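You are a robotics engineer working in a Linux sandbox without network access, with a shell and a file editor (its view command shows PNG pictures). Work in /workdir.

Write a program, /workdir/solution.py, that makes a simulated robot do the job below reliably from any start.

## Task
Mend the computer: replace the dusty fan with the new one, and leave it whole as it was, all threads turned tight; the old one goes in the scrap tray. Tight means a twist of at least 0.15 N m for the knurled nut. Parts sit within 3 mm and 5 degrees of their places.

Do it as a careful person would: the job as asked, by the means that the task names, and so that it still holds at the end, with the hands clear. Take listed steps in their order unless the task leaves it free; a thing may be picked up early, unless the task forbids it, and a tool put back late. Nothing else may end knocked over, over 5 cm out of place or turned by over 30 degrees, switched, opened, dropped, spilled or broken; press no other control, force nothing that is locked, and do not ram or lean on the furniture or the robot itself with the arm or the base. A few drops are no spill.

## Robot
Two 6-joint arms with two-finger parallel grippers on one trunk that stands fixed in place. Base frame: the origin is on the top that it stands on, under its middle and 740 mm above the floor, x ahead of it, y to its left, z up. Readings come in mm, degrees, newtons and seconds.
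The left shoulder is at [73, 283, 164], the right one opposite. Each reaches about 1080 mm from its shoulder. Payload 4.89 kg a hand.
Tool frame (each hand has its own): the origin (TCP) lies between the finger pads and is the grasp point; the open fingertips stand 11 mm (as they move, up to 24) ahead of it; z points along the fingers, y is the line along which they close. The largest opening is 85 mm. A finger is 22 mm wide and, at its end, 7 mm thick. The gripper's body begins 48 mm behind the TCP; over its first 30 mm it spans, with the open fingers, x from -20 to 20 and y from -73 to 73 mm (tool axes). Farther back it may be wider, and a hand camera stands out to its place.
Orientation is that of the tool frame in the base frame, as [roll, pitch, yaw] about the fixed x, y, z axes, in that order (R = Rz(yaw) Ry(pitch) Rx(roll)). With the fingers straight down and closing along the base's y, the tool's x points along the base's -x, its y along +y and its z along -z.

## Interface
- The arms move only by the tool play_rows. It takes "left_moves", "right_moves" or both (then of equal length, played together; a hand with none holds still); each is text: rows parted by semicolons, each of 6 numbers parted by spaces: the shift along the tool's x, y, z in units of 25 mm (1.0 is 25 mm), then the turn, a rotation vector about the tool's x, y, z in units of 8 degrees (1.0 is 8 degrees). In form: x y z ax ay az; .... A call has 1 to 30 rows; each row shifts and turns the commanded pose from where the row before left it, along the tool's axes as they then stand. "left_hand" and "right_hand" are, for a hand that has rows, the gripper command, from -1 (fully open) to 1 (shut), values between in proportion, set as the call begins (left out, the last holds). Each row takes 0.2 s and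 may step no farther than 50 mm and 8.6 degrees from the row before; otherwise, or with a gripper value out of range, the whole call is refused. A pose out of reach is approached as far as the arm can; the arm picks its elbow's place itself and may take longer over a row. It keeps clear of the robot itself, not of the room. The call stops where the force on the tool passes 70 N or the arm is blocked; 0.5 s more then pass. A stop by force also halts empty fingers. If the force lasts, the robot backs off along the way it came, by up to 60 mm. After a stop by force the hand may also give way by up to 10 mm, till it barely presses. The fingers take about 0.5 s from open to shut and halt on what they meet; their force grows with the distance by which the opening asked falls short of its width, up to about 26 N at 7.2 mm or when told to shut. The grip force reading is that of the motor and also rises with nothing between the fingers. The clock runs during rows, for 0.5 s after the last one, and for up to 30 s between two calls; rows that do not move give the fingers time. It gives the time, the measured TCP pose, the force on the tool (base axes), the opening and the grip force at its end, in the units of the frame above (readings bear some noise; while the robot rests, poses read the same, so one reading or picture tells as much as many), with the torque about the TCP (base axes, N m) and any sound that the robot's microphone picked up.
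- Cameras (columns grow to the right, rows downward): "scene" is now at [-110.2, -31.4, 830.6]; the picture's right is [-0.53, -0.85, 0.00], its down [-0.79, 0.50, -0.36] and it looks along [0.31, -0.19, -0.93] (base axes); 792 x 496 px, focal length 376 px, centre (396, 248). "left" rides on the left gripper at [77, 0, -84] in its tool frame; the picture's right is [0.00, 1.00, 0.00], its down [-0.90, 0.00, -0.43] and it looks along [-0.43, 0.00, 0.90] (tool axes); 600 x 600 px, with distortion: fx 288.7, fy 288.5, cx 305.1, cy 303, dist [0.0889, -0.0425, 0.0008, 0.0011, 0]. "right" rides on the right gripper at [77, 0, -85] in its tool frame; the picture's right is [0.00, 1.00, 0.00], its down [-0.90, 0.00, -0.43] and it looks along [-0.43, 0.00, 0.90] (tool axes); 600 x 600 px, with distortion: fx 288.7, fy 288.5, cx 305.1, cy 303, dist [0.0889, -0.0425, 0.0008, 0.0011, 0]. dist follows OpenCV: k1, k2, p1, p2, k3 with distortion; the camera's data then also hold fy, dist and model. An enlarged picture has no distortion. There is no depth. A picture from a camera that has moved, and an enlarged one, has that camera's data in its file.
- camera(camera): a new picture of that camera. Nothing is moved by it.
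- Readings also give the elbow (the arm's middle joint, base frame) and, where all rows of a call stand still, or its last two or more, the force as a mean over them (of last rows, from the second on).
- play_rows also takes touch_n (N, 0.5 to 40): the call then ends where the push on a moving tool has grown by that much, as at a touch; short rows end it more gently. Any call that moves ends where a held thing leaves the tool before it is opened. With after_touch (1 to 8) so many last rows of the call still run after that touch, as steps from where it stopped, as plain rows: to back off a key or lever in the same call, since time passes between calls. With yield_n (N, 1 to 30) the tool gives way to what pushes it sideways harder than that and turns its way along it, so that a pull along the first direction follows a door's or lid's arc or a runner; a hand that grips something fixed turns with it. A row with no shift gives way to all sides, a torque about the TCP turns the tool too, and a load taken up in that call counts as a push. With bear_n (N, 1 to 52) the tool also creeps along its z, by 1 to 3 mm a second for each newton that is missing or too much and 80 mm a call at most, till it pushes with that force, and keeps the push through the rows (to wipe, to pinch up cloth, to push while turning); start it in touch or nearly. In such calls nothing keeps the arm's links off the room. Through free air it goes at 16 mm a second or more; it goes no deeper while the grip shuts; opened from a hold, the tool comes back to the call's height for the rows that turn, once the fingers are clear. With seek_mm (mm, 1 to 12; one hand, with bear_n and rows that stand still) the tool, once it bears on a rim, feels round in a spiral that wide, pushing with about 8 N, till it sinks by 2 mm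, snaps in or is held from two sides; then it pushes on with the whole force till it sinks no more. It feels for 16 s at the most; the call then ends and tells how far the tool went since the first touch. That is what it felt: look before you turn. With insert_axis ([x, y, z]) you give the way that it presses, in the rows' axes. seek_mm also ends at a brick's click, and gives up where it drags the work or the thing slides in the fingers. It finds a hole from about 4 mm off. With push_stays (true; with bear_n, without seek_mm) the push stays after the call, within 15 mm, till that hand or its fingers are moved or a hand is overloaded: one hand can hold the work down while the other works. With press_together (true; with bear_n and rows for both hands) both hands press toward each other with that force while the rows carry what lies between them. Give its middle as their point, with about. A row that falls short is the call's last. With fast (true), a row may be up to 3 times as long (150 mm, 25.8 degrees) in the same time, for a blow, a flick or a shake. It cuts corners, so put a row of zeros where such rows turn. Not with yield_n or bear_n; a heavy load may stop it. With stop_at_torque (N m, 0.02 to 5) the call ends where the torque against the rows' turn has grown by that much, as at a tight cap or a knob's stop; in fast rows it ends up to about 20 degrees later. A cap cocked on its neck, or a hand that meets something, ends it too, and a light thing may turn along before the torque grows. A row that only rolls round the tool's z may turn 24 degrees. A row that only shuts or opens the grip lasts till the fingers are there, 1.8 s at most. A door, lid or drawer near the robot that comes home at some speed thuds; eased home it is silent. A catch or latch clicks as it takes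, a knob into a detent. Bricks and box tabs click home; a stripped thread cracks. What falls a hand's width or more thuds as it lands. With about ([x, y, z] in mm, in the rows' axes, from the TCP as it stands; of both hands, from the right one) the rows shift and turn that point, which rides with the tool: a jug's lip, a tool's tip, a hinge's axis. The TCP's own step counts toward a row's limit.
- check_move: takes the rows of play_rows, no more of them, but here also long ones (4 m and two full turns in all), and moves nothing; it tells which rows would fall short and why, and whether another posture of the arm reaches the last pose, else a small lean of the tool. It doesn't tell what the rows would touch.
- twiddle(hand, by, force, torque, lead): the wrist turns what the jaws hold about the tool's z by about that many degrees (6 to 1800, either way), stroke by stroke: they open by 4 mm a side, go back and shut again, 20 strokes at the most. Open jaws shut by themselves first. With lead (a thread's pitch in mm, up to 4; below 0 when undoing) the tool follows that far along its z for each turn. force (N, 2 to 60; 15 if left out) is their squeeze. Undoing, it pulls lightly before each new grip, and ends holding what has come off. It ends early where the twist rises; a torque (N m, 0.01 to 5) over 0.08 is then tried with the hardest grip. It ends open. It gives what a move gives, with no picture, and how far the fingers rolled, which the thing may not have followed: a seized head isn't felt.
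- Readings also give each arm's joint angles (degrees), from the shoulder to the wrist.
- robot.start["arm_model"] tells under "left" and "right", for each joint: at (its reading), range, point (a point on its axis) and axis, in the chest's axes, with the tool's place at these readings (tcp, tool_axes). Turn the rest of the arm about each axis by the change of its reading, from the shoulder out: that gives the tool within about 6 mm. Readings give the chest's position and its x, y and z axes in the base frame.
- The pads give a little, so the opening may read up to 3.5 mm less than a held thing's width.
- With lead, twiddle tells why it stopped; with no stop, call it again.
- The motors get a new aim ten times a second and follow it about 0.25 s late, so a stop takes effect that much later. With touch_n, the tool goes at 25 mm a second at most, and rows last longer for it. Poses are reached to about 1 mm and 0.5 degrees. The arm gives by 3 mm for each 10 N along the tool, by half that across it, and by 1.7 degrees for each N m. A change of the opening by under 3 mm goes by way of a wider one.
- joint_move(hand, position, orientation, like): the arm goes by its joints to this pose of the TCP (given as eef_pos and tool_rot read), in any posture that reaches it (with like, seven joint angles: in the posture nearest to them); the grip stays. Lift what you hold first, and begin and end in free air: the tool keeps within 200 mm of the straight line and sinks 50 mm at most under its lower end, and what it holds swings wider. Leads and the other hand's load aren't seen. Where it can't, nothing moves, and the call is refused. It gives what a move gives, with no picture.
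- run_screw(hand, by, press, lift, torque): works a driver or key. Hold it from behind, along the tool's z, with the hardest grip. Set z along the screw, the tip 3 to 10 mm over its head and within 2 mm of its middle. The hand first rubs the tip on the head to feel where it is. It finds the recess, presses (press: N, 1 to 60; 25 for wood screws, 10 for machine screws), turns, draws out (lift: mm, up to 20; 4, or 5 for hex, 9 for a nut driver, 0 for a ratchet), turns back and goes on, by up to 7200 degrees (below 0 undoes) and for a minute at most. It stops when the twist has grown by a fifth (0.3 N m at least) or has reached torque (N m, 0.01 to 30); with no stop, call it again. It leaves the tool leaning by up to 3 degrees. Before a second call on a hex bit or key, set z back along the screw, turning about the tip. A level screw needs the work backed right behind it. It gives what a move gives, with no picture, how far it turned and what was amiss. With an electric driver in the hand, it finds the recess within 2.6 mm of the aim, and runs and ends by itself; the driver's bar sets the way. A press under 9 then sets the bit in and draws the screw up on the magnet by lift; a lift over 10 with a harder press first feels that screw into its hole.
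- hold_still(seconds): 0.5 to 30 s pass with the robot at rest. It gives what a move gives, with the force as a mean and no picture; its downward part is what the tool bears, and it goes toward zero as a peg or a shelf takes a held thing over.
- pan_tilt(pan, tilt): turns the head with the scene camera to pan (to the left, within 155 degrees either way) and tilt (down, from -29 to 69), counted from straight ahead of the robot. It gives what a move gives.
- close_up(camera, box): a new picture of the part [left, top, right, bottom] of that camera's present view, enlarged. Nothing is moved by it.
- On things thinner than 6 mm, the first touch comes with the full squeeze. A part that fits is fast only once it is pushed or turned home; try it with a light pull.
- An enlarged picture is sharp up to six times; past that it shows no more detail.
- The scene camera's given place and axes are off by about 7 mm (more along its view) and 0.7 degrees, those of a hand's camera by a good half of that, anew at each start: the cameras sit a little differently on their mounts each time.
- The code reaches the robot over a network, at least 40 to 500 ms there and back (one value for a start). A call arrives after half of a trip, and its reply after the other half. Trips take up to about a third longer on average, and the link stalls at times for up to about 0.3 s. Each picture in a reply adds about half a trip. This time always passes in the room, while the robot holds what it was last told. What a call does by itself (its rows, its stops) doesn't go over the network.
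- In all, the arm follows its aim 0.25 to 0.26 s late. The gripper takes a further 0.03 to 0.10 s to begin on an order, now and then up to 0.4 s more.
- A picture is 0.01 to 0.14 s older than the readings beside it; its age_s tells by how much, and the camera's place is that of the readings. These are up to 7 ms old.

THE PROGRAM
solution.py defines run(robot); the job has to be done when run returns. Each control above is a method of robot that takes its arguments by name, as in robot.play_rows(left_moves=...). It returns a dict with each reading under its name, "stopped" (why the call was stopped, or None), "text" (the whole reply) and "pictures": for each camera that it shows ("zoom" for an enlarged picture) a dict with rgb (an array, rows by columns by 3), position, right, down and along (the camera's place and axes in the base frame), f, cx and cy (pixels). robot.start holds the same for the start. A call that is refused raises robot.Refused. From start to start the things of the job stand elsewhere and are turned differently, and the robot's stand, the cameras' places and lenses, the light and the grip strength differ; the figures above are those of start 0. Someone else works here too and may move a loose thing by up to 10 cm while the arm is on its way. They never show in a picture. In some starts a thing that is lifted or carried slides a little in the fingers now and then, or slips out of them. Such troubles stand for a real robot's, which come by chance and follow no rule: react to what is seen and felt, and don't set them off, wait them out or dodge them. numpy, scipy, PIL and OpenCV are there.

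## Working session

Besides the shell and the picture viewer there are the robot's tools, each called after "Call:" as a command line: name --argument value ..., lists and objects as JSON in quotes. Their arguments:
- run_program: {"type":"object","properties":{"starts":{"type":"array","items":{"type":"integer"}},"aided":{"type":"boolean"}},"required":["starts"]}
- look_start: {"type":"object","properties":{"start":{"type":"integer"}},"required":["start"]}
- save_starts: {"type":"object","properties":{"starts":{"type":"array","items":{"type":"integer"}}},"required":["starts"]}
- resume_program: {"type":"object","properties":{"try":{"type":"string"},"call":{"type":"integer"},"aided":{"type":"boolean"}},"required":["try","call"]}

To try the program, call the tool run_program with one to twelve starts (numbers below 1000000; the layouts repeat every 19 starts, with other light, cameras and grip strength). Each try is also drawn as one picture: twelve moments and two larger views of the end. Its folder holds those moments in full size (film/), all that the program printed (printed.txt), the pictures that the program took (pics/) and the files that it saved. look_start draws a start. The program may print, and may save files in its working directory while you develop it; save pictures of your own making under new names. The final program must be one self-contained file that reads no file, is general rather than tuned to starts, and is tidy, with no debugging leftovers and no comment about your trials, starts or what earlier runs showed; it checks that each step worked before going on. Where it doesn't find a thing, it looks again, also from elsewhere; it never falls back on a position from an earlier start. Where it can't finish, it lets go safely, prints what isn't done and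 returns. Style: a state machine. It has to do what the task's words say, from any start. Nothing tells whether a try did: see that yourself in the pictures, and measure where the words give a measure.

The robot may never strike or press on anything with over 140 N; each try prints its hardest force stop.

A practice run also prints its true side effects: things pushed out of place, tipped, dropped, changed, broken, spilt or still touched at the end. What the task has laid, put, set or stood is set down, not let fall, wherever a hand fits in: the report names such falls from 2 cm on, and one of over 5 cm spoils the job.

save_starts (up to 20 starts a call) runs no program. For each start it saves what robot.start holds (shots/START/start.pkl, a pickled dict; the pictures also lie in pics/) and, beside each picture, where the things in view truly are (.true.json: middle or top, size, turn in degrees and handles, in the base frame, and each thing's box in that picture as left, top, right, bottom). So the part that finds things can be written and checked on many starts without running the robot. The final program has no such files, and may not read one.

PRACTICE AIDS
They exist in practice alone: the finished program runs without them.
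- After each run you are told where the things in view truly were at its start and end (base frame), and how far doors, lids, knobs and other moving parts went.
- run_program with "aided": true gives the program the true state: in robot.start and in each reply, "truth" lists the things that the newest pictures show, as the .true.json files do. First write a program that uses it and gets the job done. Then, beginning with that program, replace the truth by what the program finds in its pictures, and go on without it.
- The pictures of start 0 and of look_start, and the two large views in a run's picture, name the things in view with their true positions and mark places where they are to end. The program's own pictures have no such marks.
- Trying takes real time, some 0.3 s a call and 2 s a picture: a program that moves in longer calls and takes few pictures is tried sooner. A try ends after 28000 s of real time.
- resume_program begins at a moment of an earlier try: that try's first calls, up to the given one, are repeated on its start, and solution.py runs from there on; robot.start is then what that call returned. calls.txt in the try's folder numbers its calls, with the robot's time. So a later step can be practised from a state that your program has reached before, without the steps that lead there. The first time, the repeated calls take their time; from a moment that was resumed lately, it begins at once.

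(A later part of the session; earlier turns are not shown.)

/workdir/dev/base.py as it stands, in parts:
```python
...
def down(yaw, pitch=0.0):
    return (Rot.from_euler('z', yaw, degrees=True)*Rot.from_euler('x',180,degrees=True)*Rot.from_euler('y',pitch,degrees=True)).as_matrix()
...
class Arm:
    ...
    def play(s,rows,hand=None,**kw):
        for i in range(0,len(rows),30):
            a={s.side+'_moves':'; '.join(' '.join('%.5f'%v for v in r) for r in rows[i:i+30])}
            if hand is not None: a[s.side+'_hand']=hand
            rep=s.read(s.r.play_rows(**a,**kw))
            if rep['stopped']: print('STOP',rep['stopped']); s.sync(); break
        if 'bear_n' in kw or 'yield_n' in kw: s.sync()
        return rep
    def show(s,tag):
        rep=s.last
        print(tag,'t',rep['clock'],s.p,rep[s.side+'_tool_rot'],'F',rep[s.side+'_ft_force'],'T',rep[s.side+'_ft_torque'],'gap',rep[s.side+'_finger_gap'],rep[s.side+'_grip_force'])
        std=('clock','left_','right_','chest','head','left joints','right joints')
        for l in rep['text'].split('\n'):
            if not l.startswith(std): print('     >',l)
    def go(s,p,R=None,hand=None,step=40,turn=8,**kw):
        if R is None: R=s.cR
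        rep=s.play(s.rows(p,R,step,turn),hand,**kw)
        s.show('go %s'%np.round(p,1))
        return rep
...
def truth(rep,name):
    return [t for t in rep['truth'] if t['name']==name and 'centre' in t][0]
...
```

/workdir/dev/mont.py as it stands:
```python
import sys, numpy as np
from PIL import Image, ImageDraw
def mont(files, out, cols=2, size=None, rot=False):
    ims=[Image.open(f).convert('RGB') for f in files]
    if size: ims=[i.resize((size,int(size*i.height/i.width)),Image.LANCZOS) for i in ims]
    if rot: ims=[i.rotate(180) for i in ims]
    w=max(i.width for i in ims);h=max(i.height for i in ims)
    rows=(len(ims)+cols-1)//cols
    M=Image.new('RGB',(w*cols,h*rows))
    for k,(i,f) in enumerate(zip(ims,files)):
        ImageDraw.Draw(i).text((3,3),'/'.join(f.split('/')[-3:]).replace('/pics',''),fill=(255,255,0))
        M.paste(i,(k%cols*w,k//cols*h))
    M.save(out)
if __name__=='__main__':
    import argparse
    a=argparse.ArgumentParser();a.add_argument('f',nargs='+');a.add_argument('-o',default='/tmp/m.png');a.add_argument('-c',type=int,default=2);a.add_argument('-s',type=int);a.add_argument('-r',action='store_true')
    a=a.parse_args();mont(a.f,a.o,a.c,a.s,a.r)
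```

Call:
run_program --starts '[17]' --aided true

```text
start 17: the program ran to its end; ended at 12 s after 144 calls; force stops 0; side effects: none; picture: runs/014_start17/film.png
truly, at the start (base frame, mm): fan middle [70.0, -147.0, 8.0], turned 64.0 degrees; air duct middle [196.0, 32.0, 46.0], turned -90.0 degrees; knurled nut middle [196.0, 0.0, 60.0], turned -90.0 degrees; dusty fan middle [196.0, 60.0, 43.0], turned -90.0 degrees; vice jaw middle [790.0, 100.0, 130.0], slid to -0.0 (shut 0.0, open 80.0); vice screw bar middle [790.0, 25.0, 106.0], turned to 0.0 degrees (shut 0.0, open 200.0); scrap tray middle [165.0, -330.0, 13.0], turned -87.0 degrees; computer leaflet middle [556.0, 415.0, 133.0], turned -90.0 degrees
truly, at the end (base frame, mm): fan middle [70.0, -147.0, 8.0], turned 64.0 degrees; air duct middle [196.0, 32.0, 46.0], turned -90.0 degrees; knurled nut middle [196.0, 0.0, 60.0], turned -90.0 degrees; dusty fan middle [196.0, 60.0, 43.0], turned -90.0 degrees; scrap tray top [165.0, -330.0, 4.0], turned -87.0 degrees; class computer middle [214.0, 30.0, 37.0], turned -90.0 degrees; repair board middle [249.0, -30.0, 5.0], turned -90.0 degrees; red patch lead middle [320.0, 430.0, 2.0]; red banana plug middle [170.0, 410.0, 6.0], turned 94.0 degrees; vice screw bar middle [790.0, 25.0, 106.0], turned to 0.0 degrees (shut 0.0, open 200.0); vice jaw middle [790.0, 100.0, 130.0], slid to -0.0 (shut 0.0, open 80.0); computer leaflet middle [556.0, 415.0, 133.0], turned -90.0 degrees; red banana plug middle [170.0, 450.0, 6.0], turned 117.0 degrees; yellow banana plug middle [170.0, 474.0, 6.0], turned -95.0 degrees; yellow patch lead middle [320.0, 494.0, 2.0]
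truly, parts that move: vice jaw slides from 0 (shut) to 80 (open) mm: -0 at the start, -0 to -0 on the way, -0 at the end; vice screw bar turns from 0 (shut) to 200 (open) degrees: 0 at the start, 0 to 0 on the way, 0 at the end
150, 'every row is in reach')
    (180, "left hand would fall short: row 4 (row 4: the arm would meet the robot's body; short by 39.0 mm and 0.0 degrees; no clear posture reaches the last pose from here; it does with the tool turned by [-11.0, 11.0, 0.0] degrees about th")
    (210, 'every row is in reach')
    (240, "left hand would fall short: row 4 (row 4: the arm would meet the robot's body; short by 28.0 mm and 0.0 degrees; no clear posture reaches the last pose from here; it does with the tool turned by [-8.0, 29.0, 0.0] degrees about the")
    (270, "left hand would fall short: row 4 (row 4: the arm would meet the robot's body; short by 32.0 mm and 0.0 degrees; no clear posture reaches the last pose from here)")
(60, -250)
    (0, 'left hand would fall short: row 3, 4 (row 3: the arm would meet the other arm; short by 93.0 mm and 0.0 degrees; no clear posture reaches the last pose from here)')
    (30, 'left hand would fall short: row 3, 4 (row 3: the arm would meet the other arm; short by 92.0 mm and 0.0 degrees; no clear posture reaches the last pose from here)')
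    (60, 'left hand would fall short: row 3, 4 (row 3: the arm would meet the other arm; short by 93.0 mm and 0.0 degrees; no clear posture reaches the last pose from here)')
    (90, 'left hand would fall short: row 3, 4 (row 3: the arm would meet the other arm; short by 101.0 mm and 0.0 degrees; no clear posture reaches the last pose from here)')
    (120, 'left hand would fall short: row 3, 4 (row 3: the arm would meet the other arm; short by 100.0 mm and 0.0 degrees; no clear posture reaches the last pose from here)')
    (150, 'left hand would fall short: row 3, 4 (row 3: the arm would meet the other arm; short by 93.0 mm and 0.0 degrees; no clear posture reaches the last pose from here)')
    (180, 'left hand would fall short: row 3, 4 (row 3: the arm would meet the other arm; short by 129.0 mm and 0.0 degrees; no clear posture reaches the last pose from here)')
    (210, 'left hand would fall short: row 3, 4 (row 3: the arm would meet the other arm; short by 127.0 mm and 0.0 degrees; no clear posture reaches the last pose from here)')
    (240, 'left hand would fall short: row 3, 4 (row 3: the arm would meet the other arm; short by 96.0 mm and 0.0 degrees; no clear posture reaches the last pose from here)')
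    (270, 'left hand would fall short: row 3, 4 (row 3: the arm would meet the other arm; short by 101.0 mm and 0.0 degrees; no clear posture reaches the last pose from here)')
```

```bash
cd /workdir && head -8 runs/014_start17/printed.txt | cut -c1-400; cat > dev/reach.py <<'E'
import re,sys
cur=None
for l in open(sys.argv[1]):
    if re.match(r'^\(-?\d+, -?\d+',l): print(); print(l.strip().ljust(14),end=' ')
    m=re.match(r'^\s+\((-?\d+), .(.*)',l)
    if m:
        t=m.group(2)
        if 'every row' in t: s='ok'
        else:
            r=re.search(r'short: row ([\d, ]+) \(row \d+: ([^;]*); short by ([\d.]+)',t)
            s='%s:%s:%d'%(r.group(1).replace(', ',''),'body' if 'body' in r.group(2) else 'arm' if 'other arm' in r.group(2) else 'self' if 'itself' in r.group(2) else r.group(2)[:10],float(r.group(3))) if r else t[:20]
        print((m.group(1)+'='+s).ljust(16),end='')
print()
E
python3 dev/reach.py runs/014_start17/printed.txt; ls runs/014_start17/pics
```

```text
go [560 -60 420] t 2.4 [558.6 -66.6 420.6] [179.9, 0.0, -179.7] F [-3.2, -9.8, 1.3] T [0.24, -0.06, 0.2] gap 84.6 0.1
     > right hand out of reach, approached as far as the arm can: row 9 (row 9: the arm would meet the other arm; short by 6.0 mm and 0.0 degrees)
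[22.6, 15.6, 0.0, 61.3, 77.0, 90.0, 22.3]
go [300 100 200] t 4.5 [298.4 100.3 200.4] [-180.0, 0.2, 180.0] F [0.3, 0.5, 0.3] T [0.0, 0.02, -0.01] gap 85.2 0.0
[33.7, -12.6, 0.0, 123.0, 110.6, 90.1, 33.7]
dict_keys(['stopped', 'text', 'left hand would fall short', 'truth', 'pictures'])
left hand would fall short: row 1, 2 (row 1: the arm would meet the other arm; short by 87.0 mm and 0.0 degrees; no clear posture reaches the last pose from here; it does with the tool turned by [-21.0, 21.0, 0.0] degrees about the base axes)
(165, -330)

(165, -330)    0=4:body:8      30=4:arm:52     60=34:arm:4     90=34:arm:16    120=34:arm:28   150=34:arm:21   180=34:arm:35   210=34:arm:49   240=34:arm:27   270=34:arm:16   
(134, -300)    0=34:arm:24     30=34:arm:23    60=34:arm:25    90=34:arm:30    120=34:arm:34   150=34:arm:49   180=34:arm:59   210=34:arm:61   240=34:arm:53   270=34:arm:30   
(134, -221)    0=3:arm:6       30=3:arm:5      60=3:arm:9      90=34:arm:11    120=34:arm:15   150=3:arm:5     180=34:arm:39   210=34:arm:47   240=34:arm:21   270=34:arm:11   
(185, -310)    0=ok            30=ok           60=ok           90=ok           120=4:body:17   150=4:body:14   180=34:arm:8    210=34:arm:16   240=34:arm:6    270=ok          
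(70, -147)     0=ok            30=ok           60=ok           90=ok           120=ok          150=ok          180=ok          210=34:arm:42   240=34:arm:59   270=34:arm:29   
(113, -72)     0=ok            30=ok           60=ok           90=ok           120=ok          150=ok          180=ok          210=ok          240=ok          270=ok          
(137, -23)     0=ok            30=ok           60=ok           90=ok           120=ok          150=ok          180=ok          210=ok          240=ok          270=ok          
(156, -7)      0=ok            30=ok           60=ok           90=ok           120=ok          150=ok          180=ok          210=ok          240=ok          270=ok          
(151, -183)    0=ok            30=ok           60=ok           90=ok           120=ok          150=ok          180=ok          210=34:arm:9    240=ok          270=ok          
(146, 160)     0=ok            30=ok           60=ok           90=ok           120=ok          150=ok          180=ok          210=ok          240=ok          270=ok          
(146, 100)     0=ok            30=ok           60=ok           90=ok           120=ok          150=ok          180=ok          210=ok          240=ok          270=ok          
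(100, -100)    0=ok            30=ok           60=ok           90=ok           120=ok          150=ok          180=ok          210=ok          240=ok          270=ok          
(100, 0)       0=ok            30=ok           60=4:body:30    90=4:body:32    120=4:body:30   150=ok          180=4:body:39   210=ok          240=4:body:28   270=4:body:32   
(60, -250)     0=34:arm:93     30=34:arm:92    60=34:arm:93    90=34:arm:101   120=34:arm:100  150=34:arm:93   180=34:arm:129  210=34:arm:127  240=34:arm:96   270=34:arm:101  
000_left.json
000_left.png
000_right.json
000_right.png
000_scene.json
000_scene.png
146_scene.json
146_scene.png
```

View /workdir/runs/014_start17/film.png

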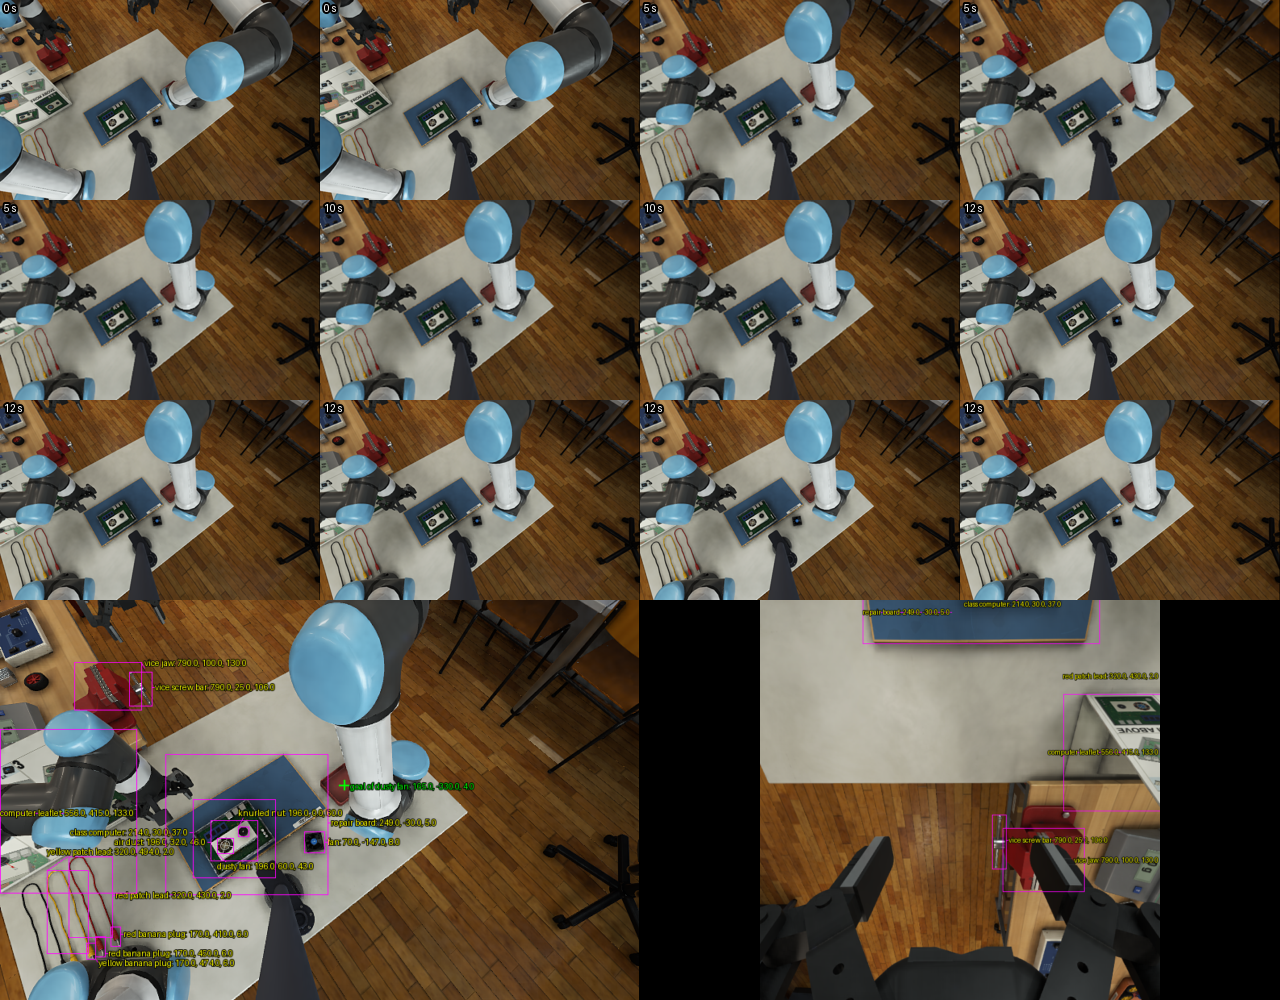

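```bash
cd /workdir && cat dev/base.py > solution.py && cat >> solution.py <<'E'
def chk(robot,L,pts):
    cp,cR=L.cp.copy(),L.cR.copy()
    rows=[]
    for p,R in pts: rows+=L.rows(p,R,2000,170)
    L.cp,L.cR=cp,cR
    rep=robot.check_move(**{L.side+'_moves':'; '.join(' '.join('%.5f'%v for v in r) for r in rows)})
    return rep
def run(robot):
    L=Arm(robot,'left'); R=Arm(robot,'right')
    pan,tilt=robot.start['head pan, tilt']
    for p,t in ((-80,25),(-140,25)):
        robot.pan_tilt(pan=p,tilt=t); robot.camera(camera='scene')
    robot.pan_tilt(pan=-10,tilt=69)
    base=np.array([60,-420.])
    def at(j1,reach=380,z=600):
        c,s=np.cos(np.radians(j1)),np.sin(np.radians(j1))
        return np.array([base[0]+reach*c-134*s,base[1]+reach*s+134*c,z])
    j1=robot.start['right_joint angles'][0]
    R.go(at(j1)); print(R.last['right_joint angles'])
    rows=[]
    n=int(np.ceil(abs(-135-j1)/6.5))
    for a in np.linspace(j1,-135,n+1)[1:]:
        rows+=R.rows(at(a),down(180+a-j1),49,8.5)
    R.play(rows); R.show('parked'); print(R.last['right_joint angles'])
    L.go([300,100,200]); print(L.last['left_joint angles'])
    robot.camera(camera='scene')
    for (x,y) in [(165,-330),(134,-300),(134,-221),(185,-310),(70,-147),(151,-183),(60,-250),(420,-200),(420,200)]:
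        o=[]
        for yaw in range(-60,300,30):
            t=chk(robot,L,[([250,y,100],down(180+(yaw-180)/2)),([250,y,100],down(yaw)),([x,y,100],down(yaw)),([x,y,28],down(yaw))])['text']
            o.append((yaw,t[:230]))
        print((x,y))
        for k in o: print('   ',k)
    L.go([250,-300,120],down(90)); L.go([165,-330,90],touch_n=8); print(L.last['left_joint angles'])
    robot.camera(camera='scene');robot.camera(camera='left')
E
```

```text
(no output)
```

Call:
run_program --starts '[17]' --aided true

```text
start 17: the program ran to its end; ended at 29 s after 121 calls; force stops 0; side effects: none; picture: runs/015_start17/film.png
truly, at the start (base frame, mm): fan middle [70.0, -147.0, 8.0], turned 64.0 degrees; air duct middle [196.0, 32.0, 46.0], turned -90.0 degrees; knurled nut middle [196.0, 0.0, 60.0], turned -90.0 degrees; dusty fan middle [196.0, 60.0, 43.0], turned -90.0 degrees; vice jaw middle [790.0, 100.0, 130.0], slid to -0.0 (shut 0.0, open 80.0); vice screw bar middle [790.0, 25.0, 106.0], turned to 0.0 degrees (shut 0.0, open 200.0); scrap tray middle [165.0, -330.0, 13.0], turned -87.0 degrees; computer leaflet middle [556.0, 415.0, 133.0], turned -90.0 degrees
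truly, at the end (base frame, mm): fan middle [70.0, -147.0, 8.0], turned 64.0 degrees; air duct middle [196.0, 32.0, 46.0], turned -90.0 degrees; knurled nut middle [196.0, 0.0, 60.0], turned -90.0 degrees; dusty fan middle [196.0, 60.0, 43.0], turned -90.0 degrees; scrap tray top [165.0, -330.0, 4.0], turned -87.0 degrees; scrap tray middle [165.0, -330.0, 13.0], turned -87.0 degrees; repair board middle [249.0, -30.0, 5.0], turned -90.0 degrees; class computer middle [214.0, 30.0, 37.0], turned -90.0 degrees
truly, parts that move: vice jaw slides from 0 (shut) to 80 (open) mm: -0 at the start, -0 to -0 on the way, -0 at the end; vice screw bar turns from 0 (shut) to 200 (open) degrees: 0 at the start, 0 to 0 on the way, 0 at the end
, 0.0] degrees about t")
    (30, 'every row is in reach')
    (60, 'every row is in reach')
    (90, 'every row is in reach')
    (120, 'every row is in reach')
    (150, "left hand would fall short: row 4 (row 4: the arm would meet the robot's body; short by 7.0 mm and 0.0 degrees; another posture of the arm reaches the last pose)")
    (180, "left hand would fall short: row 4 (row 4: the arm would meet the robot's body; short by 12.0 mm and 0.0 degrees; no clear posture reaches the last pose from here; it does with the tool turned by [-15.0, 0.0, 0.0] degrees about the")
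    (210, 'every row is in reach')
    (240, 'every row is in reach')
    (270, 'left hand would fall short: row 4 (row 4: the arm would meet the other arm; short by 48.0 mm and 0.0 degrees; no clear posture reaches the last pose from here; it does with the tool turned by [-11.0, -11.0, 0.0] degrees about the ')
(420, -200)
    (-60, 'left hand would fall short: row 2, 3, 4 (row 2: joint 6 at its end (1 is at the shoulder); short by 1.0 mm and 3.0 degrees; another posture of the arm reaches the last pose)')
    (-30, 'every row is in reach')
    (0, 'every row is in reach')
    (30, 'every row is in reach')
    (60, 'every row is in reach')
    (90, 'every row is in reach')
    (120, 'every row is in reach')
    (150, 'every row is in reach')
    (180, 'every row is in reach')
    (210, 'every row is in reach')
    (240, 'every row is in reach')
    (270, 'every row is in reach')
(420, 200)
    (-60, 'left hand would fall short: row 2, 3, 4 (row 2: joint 6 at its end (1 is at the shoulder); short by 2.0 mm and 42.0 degrees; another posture of the arm reaches the last pose)')
    (-30, 'left hand would fall short: row 2, 3, 4 (row 2: joint 6 at its end (1 is at the shoulder); short by 1.0 mm and 13.0 degrees; another posture of the arm reaches the last pose)')
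    (0, 'every row is in reach')
    (30, 'every row is in reach')
    (60, 'every row is in reach')
    (90, 'every row is in reach')
    (120, 'every row is in reach')
    (150, 'every row is in reach')
    (180, 'every row is in reach')
    (210, 'every row is in reach')
    (240, 'every row is in reach')
    (270, 'every row is in reach')
go [ 250 -300  120] t 24.1 [ 249.3 -300.7  120.6] [-180.0, -0.2, 89.6] F [0.3, 0.4, 0.2] T [0.03, 0.03, -0.01] gap 85.2 0.0
go [ 165 -330   90] t 28.4 [ 164.3 -330.1   89.3] [180.0, -0.1, 89.8] F [-0.3, 0.7, -1.4] T [-0.03, -0.06, 0.03] gap 85.2 0.1
[71.9, 41.8, 0.0, 70.6, 112.3, 90.0, -18.3]
```

```bash
cd /workdir && head -8 runs/015_start17/printed.txt | cut -c1-300; python3 dev/reach.py runs/015_start17/printed.txt; ls runs/015_start17/pics; python3 dev/mont.py $(ls runs/015_start17/pics/*.png | grep -v 000_) -c 2 -o /tmp/m1.png
```

```text
go [ 457.4 -353.3  600. ] t 8.0 [ 457.  -353.2  600.8] [180.0, 0.3, -180.0] F [0.1, 0.1, -0.1] T [-0.01, 0.0, 0.03] gap 85.2 0.2
[-9.9, -2.7, 0.0, 52.4, 49.9, 90.0, -9.9]
parked t 13.3 [-116.3 -784.1  597.5] [179.9, 0.0, 55.2] F [0.0, 0.0, 0.6] T [-0.02, -0.02, 0.02] gap 85.2 0.1
[-135.2, -2.6, 0.0, 52.8, 50.2, 89.9, -10.4]
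go [300 100 200] t 15.5 [297.3 101.3 200.1] [-179.9, 0.2, 180.0] F [0.0, -0.2, 0.1] T [0.01, 0.0, 0.01] gap 85.2 0.0
[33.7, -12.8, 0.0, 123.2, 110.6, 90.1, 33.7]
(165, -330)
    (-60, 'left hand would fall short: row 3, 4 (row 3: the arm would meet the other arm; short by 25.0 mm and 0.0 degrees; no clear posture reaches the last pose from here)')

(165, -330)    -60=34:arm:25   -30=34:arm:22   0=4:body:9      30=ok           60=4:arm:60     90=4:body:58    120=34:arm:26   150=34:arm:22   180=4:body:10   210=34:arm:55   240=34:arm:45   270=34:arm:6    
(134, -300)    -60=34:arm:17   -30=34:arm:25   0=34:arm:7      30=ok           60=ok           90=ok           120=34:arm:19   150=34:arm:26   180=34:arm:7    210=34:arm:43   240=34:arm:57   270=34:arm:24   
(134, -221)    -60=ok          -30=ok          0=ok            30=ok           60=ok           90=ok           120=ok          150=ok          180=ok          210=ok          240=ok          270=ok          
(185, -310)    -60=4:body:16   -30=4:body:12   0=ok            30=ok           60=ok           90=ok           120=4:body:17   150=4:body:14   180=ok          210=34:arm:13   240=34:arm:15   270=ok          
(70, -147)     -60=23:joint 6 at:2-30=ok          0=ok            30=ok           60=ok           90=ok           120=ok          150=ok          180=ok          210=ok          240=ok          270=ok          
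(151, -183)    -60=2:joint 6 at:2-30=ok          0=ok            30=ok           60=ok           90=ok           120=ok          150=ok          180=ok          210=ok          240=ok          270=ok          
(60, -250)     -60=ok          -30=4:body:10   0=4:body:16     30=ok           60=ok           90=ok           120=ok          150=4:body:7    180=4:body:12   210=ok          240=ok          270=4:arm:48    
(420, -200)    -60=234:joint 6 at:1-30=ok          0=ok            30=ok           60=ok           90=ok           120=ok          150=ok          180=ok          210=ok          240=ok          270=ok          
(420, 200)     -60=234:joint 6 at:2-30=234:joint 6 at:10=ok            30=ok           60=ok           90=ok           120=ok          150=ok          180=ok          210=ok          240=ok          270=ok          
000_left.json
000_left.png
000_right.json
000_right.png
000_scene.json
000_scene.png
002_scene.json
002_scene.png
004_scene.json
004_scene.png
010_scene.json
010_scene.png
123_scene.json
123_scene.png
124_left.json
124_left.png
```

View /tmp/m1.png

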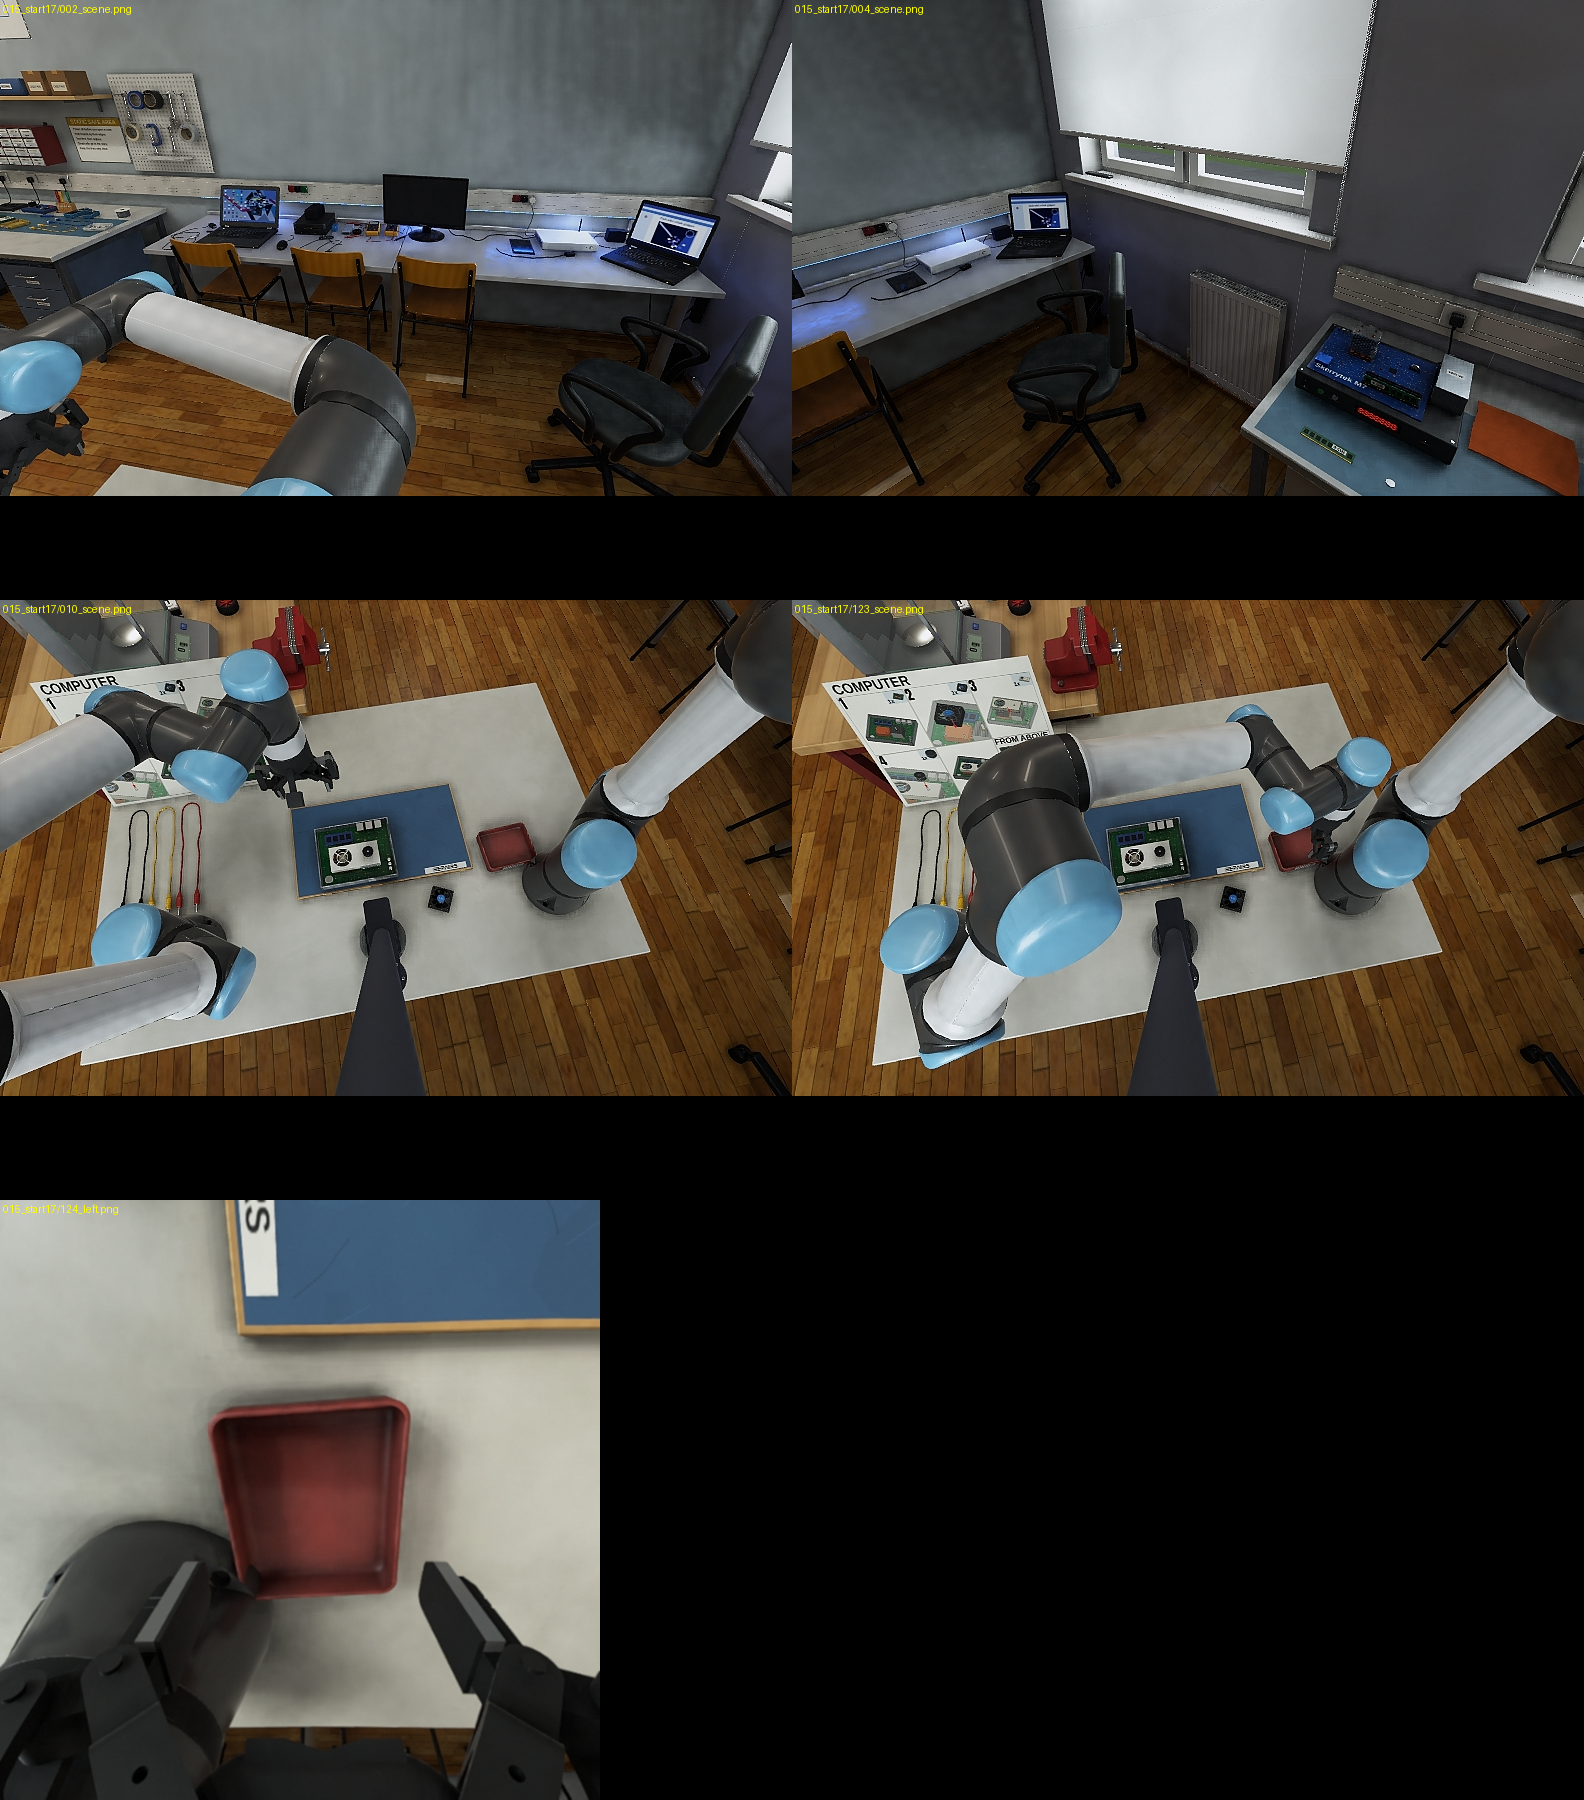

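```bash
cd /workdir && cat > dev/util.py <<'E'
import json, numpy as np, cv2
from PIL import Image
np.set_printoptions(suppress=True,precision=2,linewidth=170)
def load(path):
    path=path.replace('.png','').replace('.json','')
    d=json.load(open(path+'.json')); d['rgb']=np.array(Image.open(path+'.png').convert('RGB')); return d
def P(run,n,kind='zoom'):
    import glob
    return load(glob.glob(f'/workdir/runs/{run:03d}_*/pics/{n:03d}_{kind}.png')[0])
def grid(img,x0,y0,step,every=10):
    img=np.ascontiguousarray(img.clip(0,255).astype(np.uint8)); H,W=img.shape[:2]
    for v in range(int(np.ceil(x0/every))*every,int(x0+W*step),every):
        u=int(round((v-x0)/step)); cv2.line(img,(u,0),(u,8),(255,255,0)); cv2.putText(img,str(v),(u-8,20),0,0.33,(255,255,0))
        for w in range(int(np.ceil(y0/every))*every,int(y0+H*step),every):
            cv2.circle(img,(u,int(round((w-y0)/step))),1,(255,0,255),-1)
    for w in range(int(np.ceil(y0/every))*every,int(y0+H*step),every):
        u=int(round((w-y0)/step)); cv2.line(img,(0,u),(8,u),(255,255,0)); cv2.putText(img,str(w),(10,u+4),0,0.33,(255,255,0))
    return img
def save(ims,out,cols=2):
    h=max(i.shape[0] for i in ims); w=max(i.shape[1] for i in ims); rows=(len(ims)+cols-1)//cols
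    M=np.zeros((h*rows,w*cols,3),np.uint8)
    for k,i in enumerate(ims): M[k//cols*h:k//cols*h+i.shape[0],k%cols*w:k%cols*w+i.shape[1]]=i
    Image.fromarray(M).save(out)
E
cat > dev/t0.py <<'E'
import sys; sys.path.insert(0,'dev')
from util import *
def ortho(p,c,z,half,step):
    xs=np.arange(-half[0],half[0],step); ys=np.arange(-half[1],half[1],step)
    X,Y=np.meshgrid(xs,ys)
    # part frame yaw -90: part x = -base y, part y = base x
    W=np.stack([c[0]+Y,c[1]-X,0*X+z],-1)-p['position']
    al=W@p['along']; u=p['cx']+p['f']*(W@p['right'])/al; v=p['cy']+p['f']*(W@p['down'])/al
    return grid(cv2.remap(p['rgb'],u.astype('f4'),v.astype('f4'),cv2.INTER_CUBIC),-half[0],-half[1],step)
save([ortho(P(6,4),(246,132),53,(66,38),0.1),ortho(P(7,135),(474,132),14,(66,38),0.1)],'/tmp/m1.png',1)
E
python3 dev/t0.py; grep -n truth runs/007_start9/printed.txt | cut -c1-150 | head -40
```

```text
8:     truth knurled nut [461.0, -1.0, 7.0] yaw -15.0 tilt 0 [0.0, 14.0]
11:     truth air duct [247.0, 132.0, 46.0] yaw -89.0 tilt 0 [39.0, 53.0]
14:     truth air duct [248.0, 132.0, 46.0] yaw -90.0 tilt 0 [39.0, 53.0]
16:     truth air duct [247.0, 132.0, 63.0] yaw -90.0 tilt 0 [55.0, 70.0]
17:     truth dusty fan [247.0, 160.0, 43.0] yaw -89.0 tilt 0 [35.0, 50.0]
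19:     truth air duct [249.0, 132.0, 83.0] yaw -90.0 tilt 0 [76.0, 90.0]
20:     truth dusty fan [247.0, 160.0, 43.0] yaw -89.0 tilt 0 [35.0, 50.0]
28:     truth air duct [479.0, 132.0, 7.0] yaw -90.0 tilt 0 [0.0, 14.0]
30:     truth air duct [479.0, 132.0, 7.0] yaw -90.0 tilt 0 [0.0, 14.0]
32:     truth dusty fan [247.0, 160.0, 43.0] yaw -89.0 tilt 0 [35.0, 50.0]
34:     truth dusty fan [247.0, 160.0, 43.0] yaw -89.0 tilt 0 [35.0, 50.0]
37:     truth dusty fan [247.0, 160.0, 43.0] yaw -89.0 tilt 0 [35.0, 50.0]
39:     truth dusty fan [247.0, 160.0, 56.0] yaw -89.0 tilt 0 [49.0, 64.0]
48:     truth dusty fan [263.0, -229.0, 12.0] yaw -89.0 tilt 0 [4.0, 19.0]
```

View /tmp/m1.png

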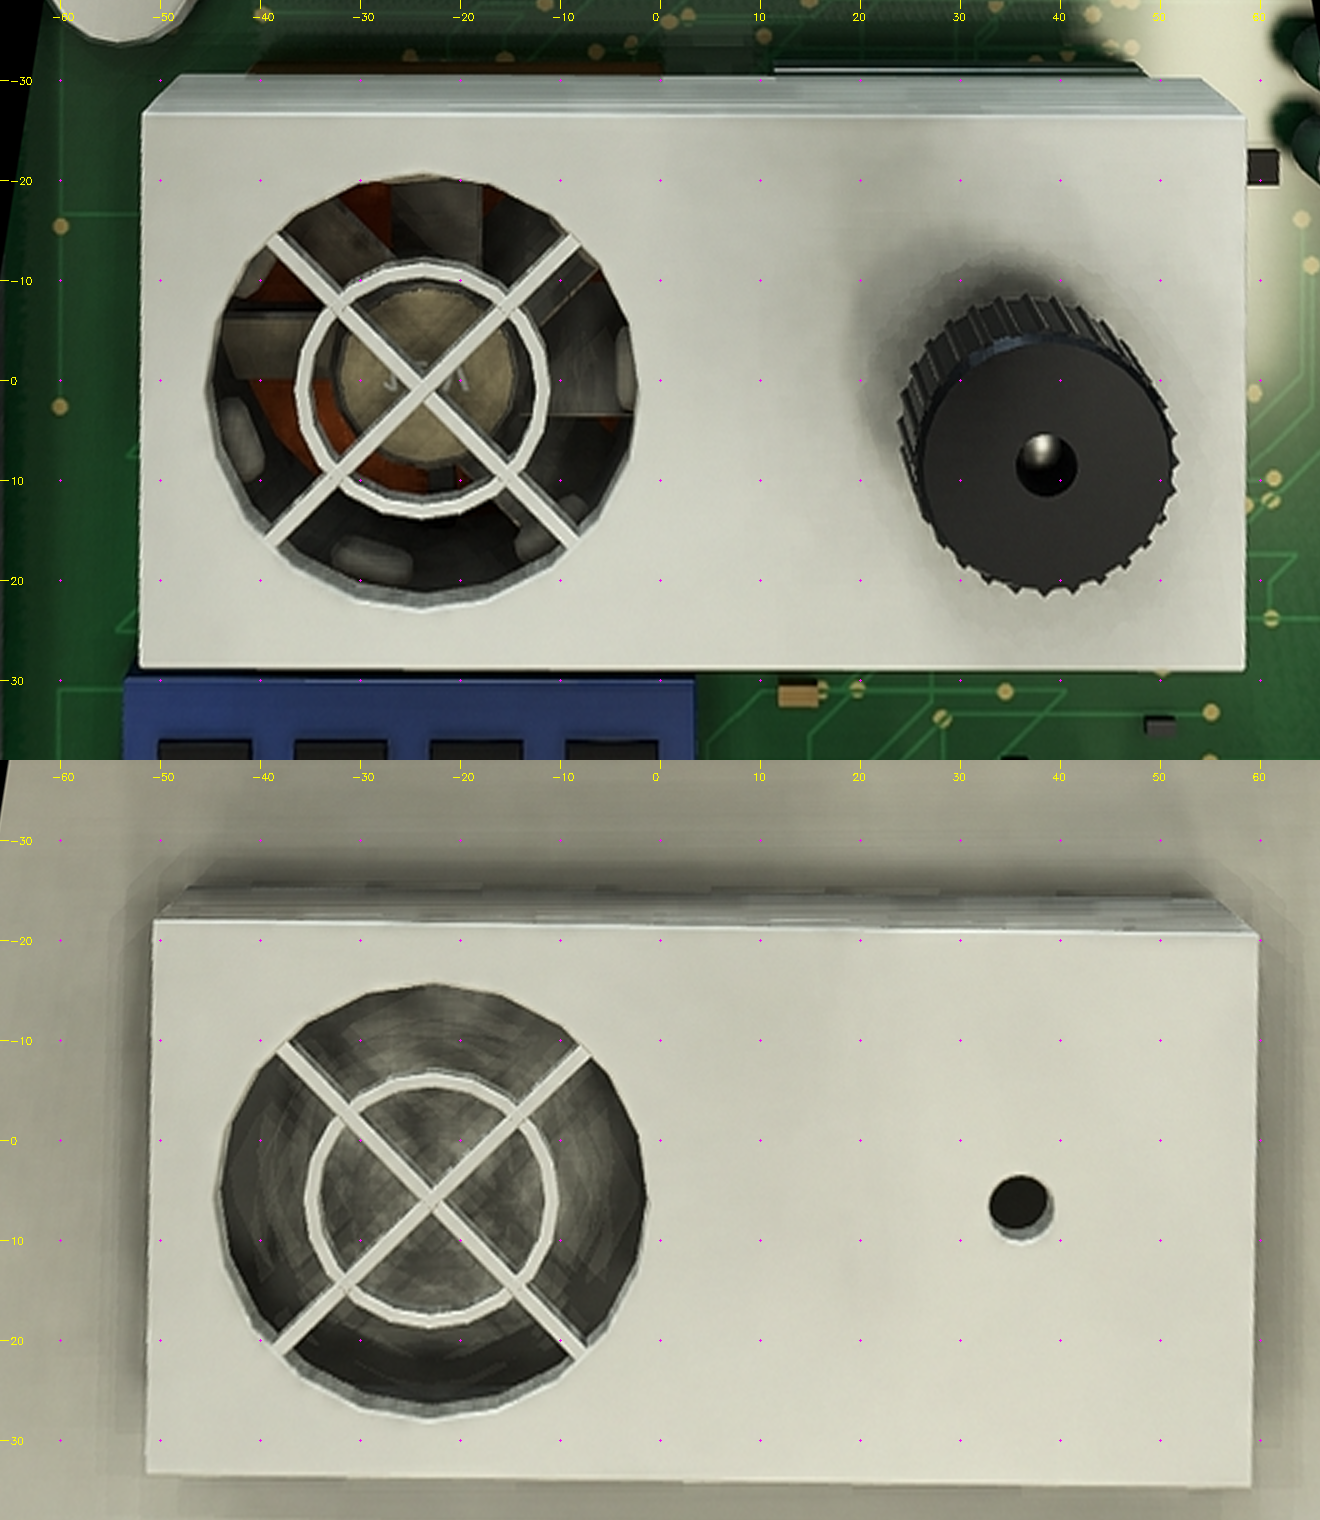

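```bash
cd /workdir && cat dev/base.py > solution.py && cat >> solution.py <<'E'
def run(robot):
    L=Arm(robot,'left'); R=Arm(robot,'right')
    base=np.array([60,-420.])
    def at(j1,reach=380,z=600):
        c,s=np.cos(np.radians(j1)),np.sin(np.radians(j1))
        return np.array([base[0]+reach*c-134*s,base[1]+reach*s+134*c,z])
    j1=robot.start['right_joint angles'][0]
    R.go(at(j1))
    rows=[]
    n=int(np.ceil(abs(-135-j1)/6.5))
    for a in np.linspace(j1,-135,n+1)[1:]:
        rows+=R.rows(at(a),down(180+a-j1),49,8.5)
    R.play(rows)
    robot.pan_tilt(pan=-10,tilt=69); robot.camera(camera='scene')
    D=np.array(truth(robot.start,'air duct')['centre'],float); D[2]=0
    F=truth(robot.start,'fan'); f=np.array(F['centre'],float); f[2]=0
    L.go([350,D[1]+150,330]); L.go(D+[30,0,230])
    def shot(p,R,box=(130,130,470,470)):
        L.go(p,R); L.play([[0]*6]*2); robot.close_up(camera='left',box=list(box))
    shot(D+[30,0,230],down(180),(190,130,410,350))
    for d,y,pt in (((40,0,130),180,0),((70,40,170),180,0),((20,-40,110),180,0),((18,0,130),270,0),((18,30,160),270,15),((18,0,130),180,-15),((18,0,130),90,0),((18,0,130),90,18),((0,0,130),20,0),((50,-20,150),45,0)):
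        shot(D+d,down(y,pt))
    L.go(D+[18,0,130],down(180))
    y=F['yaw']%90+180
    L.go(f+[0,0,130],down(y))
    for d,yy in (((0,0,70),y),((0,0,100),y),((20,0,80),y-90),((0,0,70),y-180)):
        shot(f+d,down(yy),(200,150,400,350))
    robot.camera(camera='left')
    L.go([230,-230,140],down(90)); robot.camera(camera='left')
    L.go([230,-230,110],down(180)); robot.camera(camera='left')
    L.go([380,0,330],down(180)); robot.camera(camera='left'); robot.camera(camera='scene')
E
```

```text
(no output)
```

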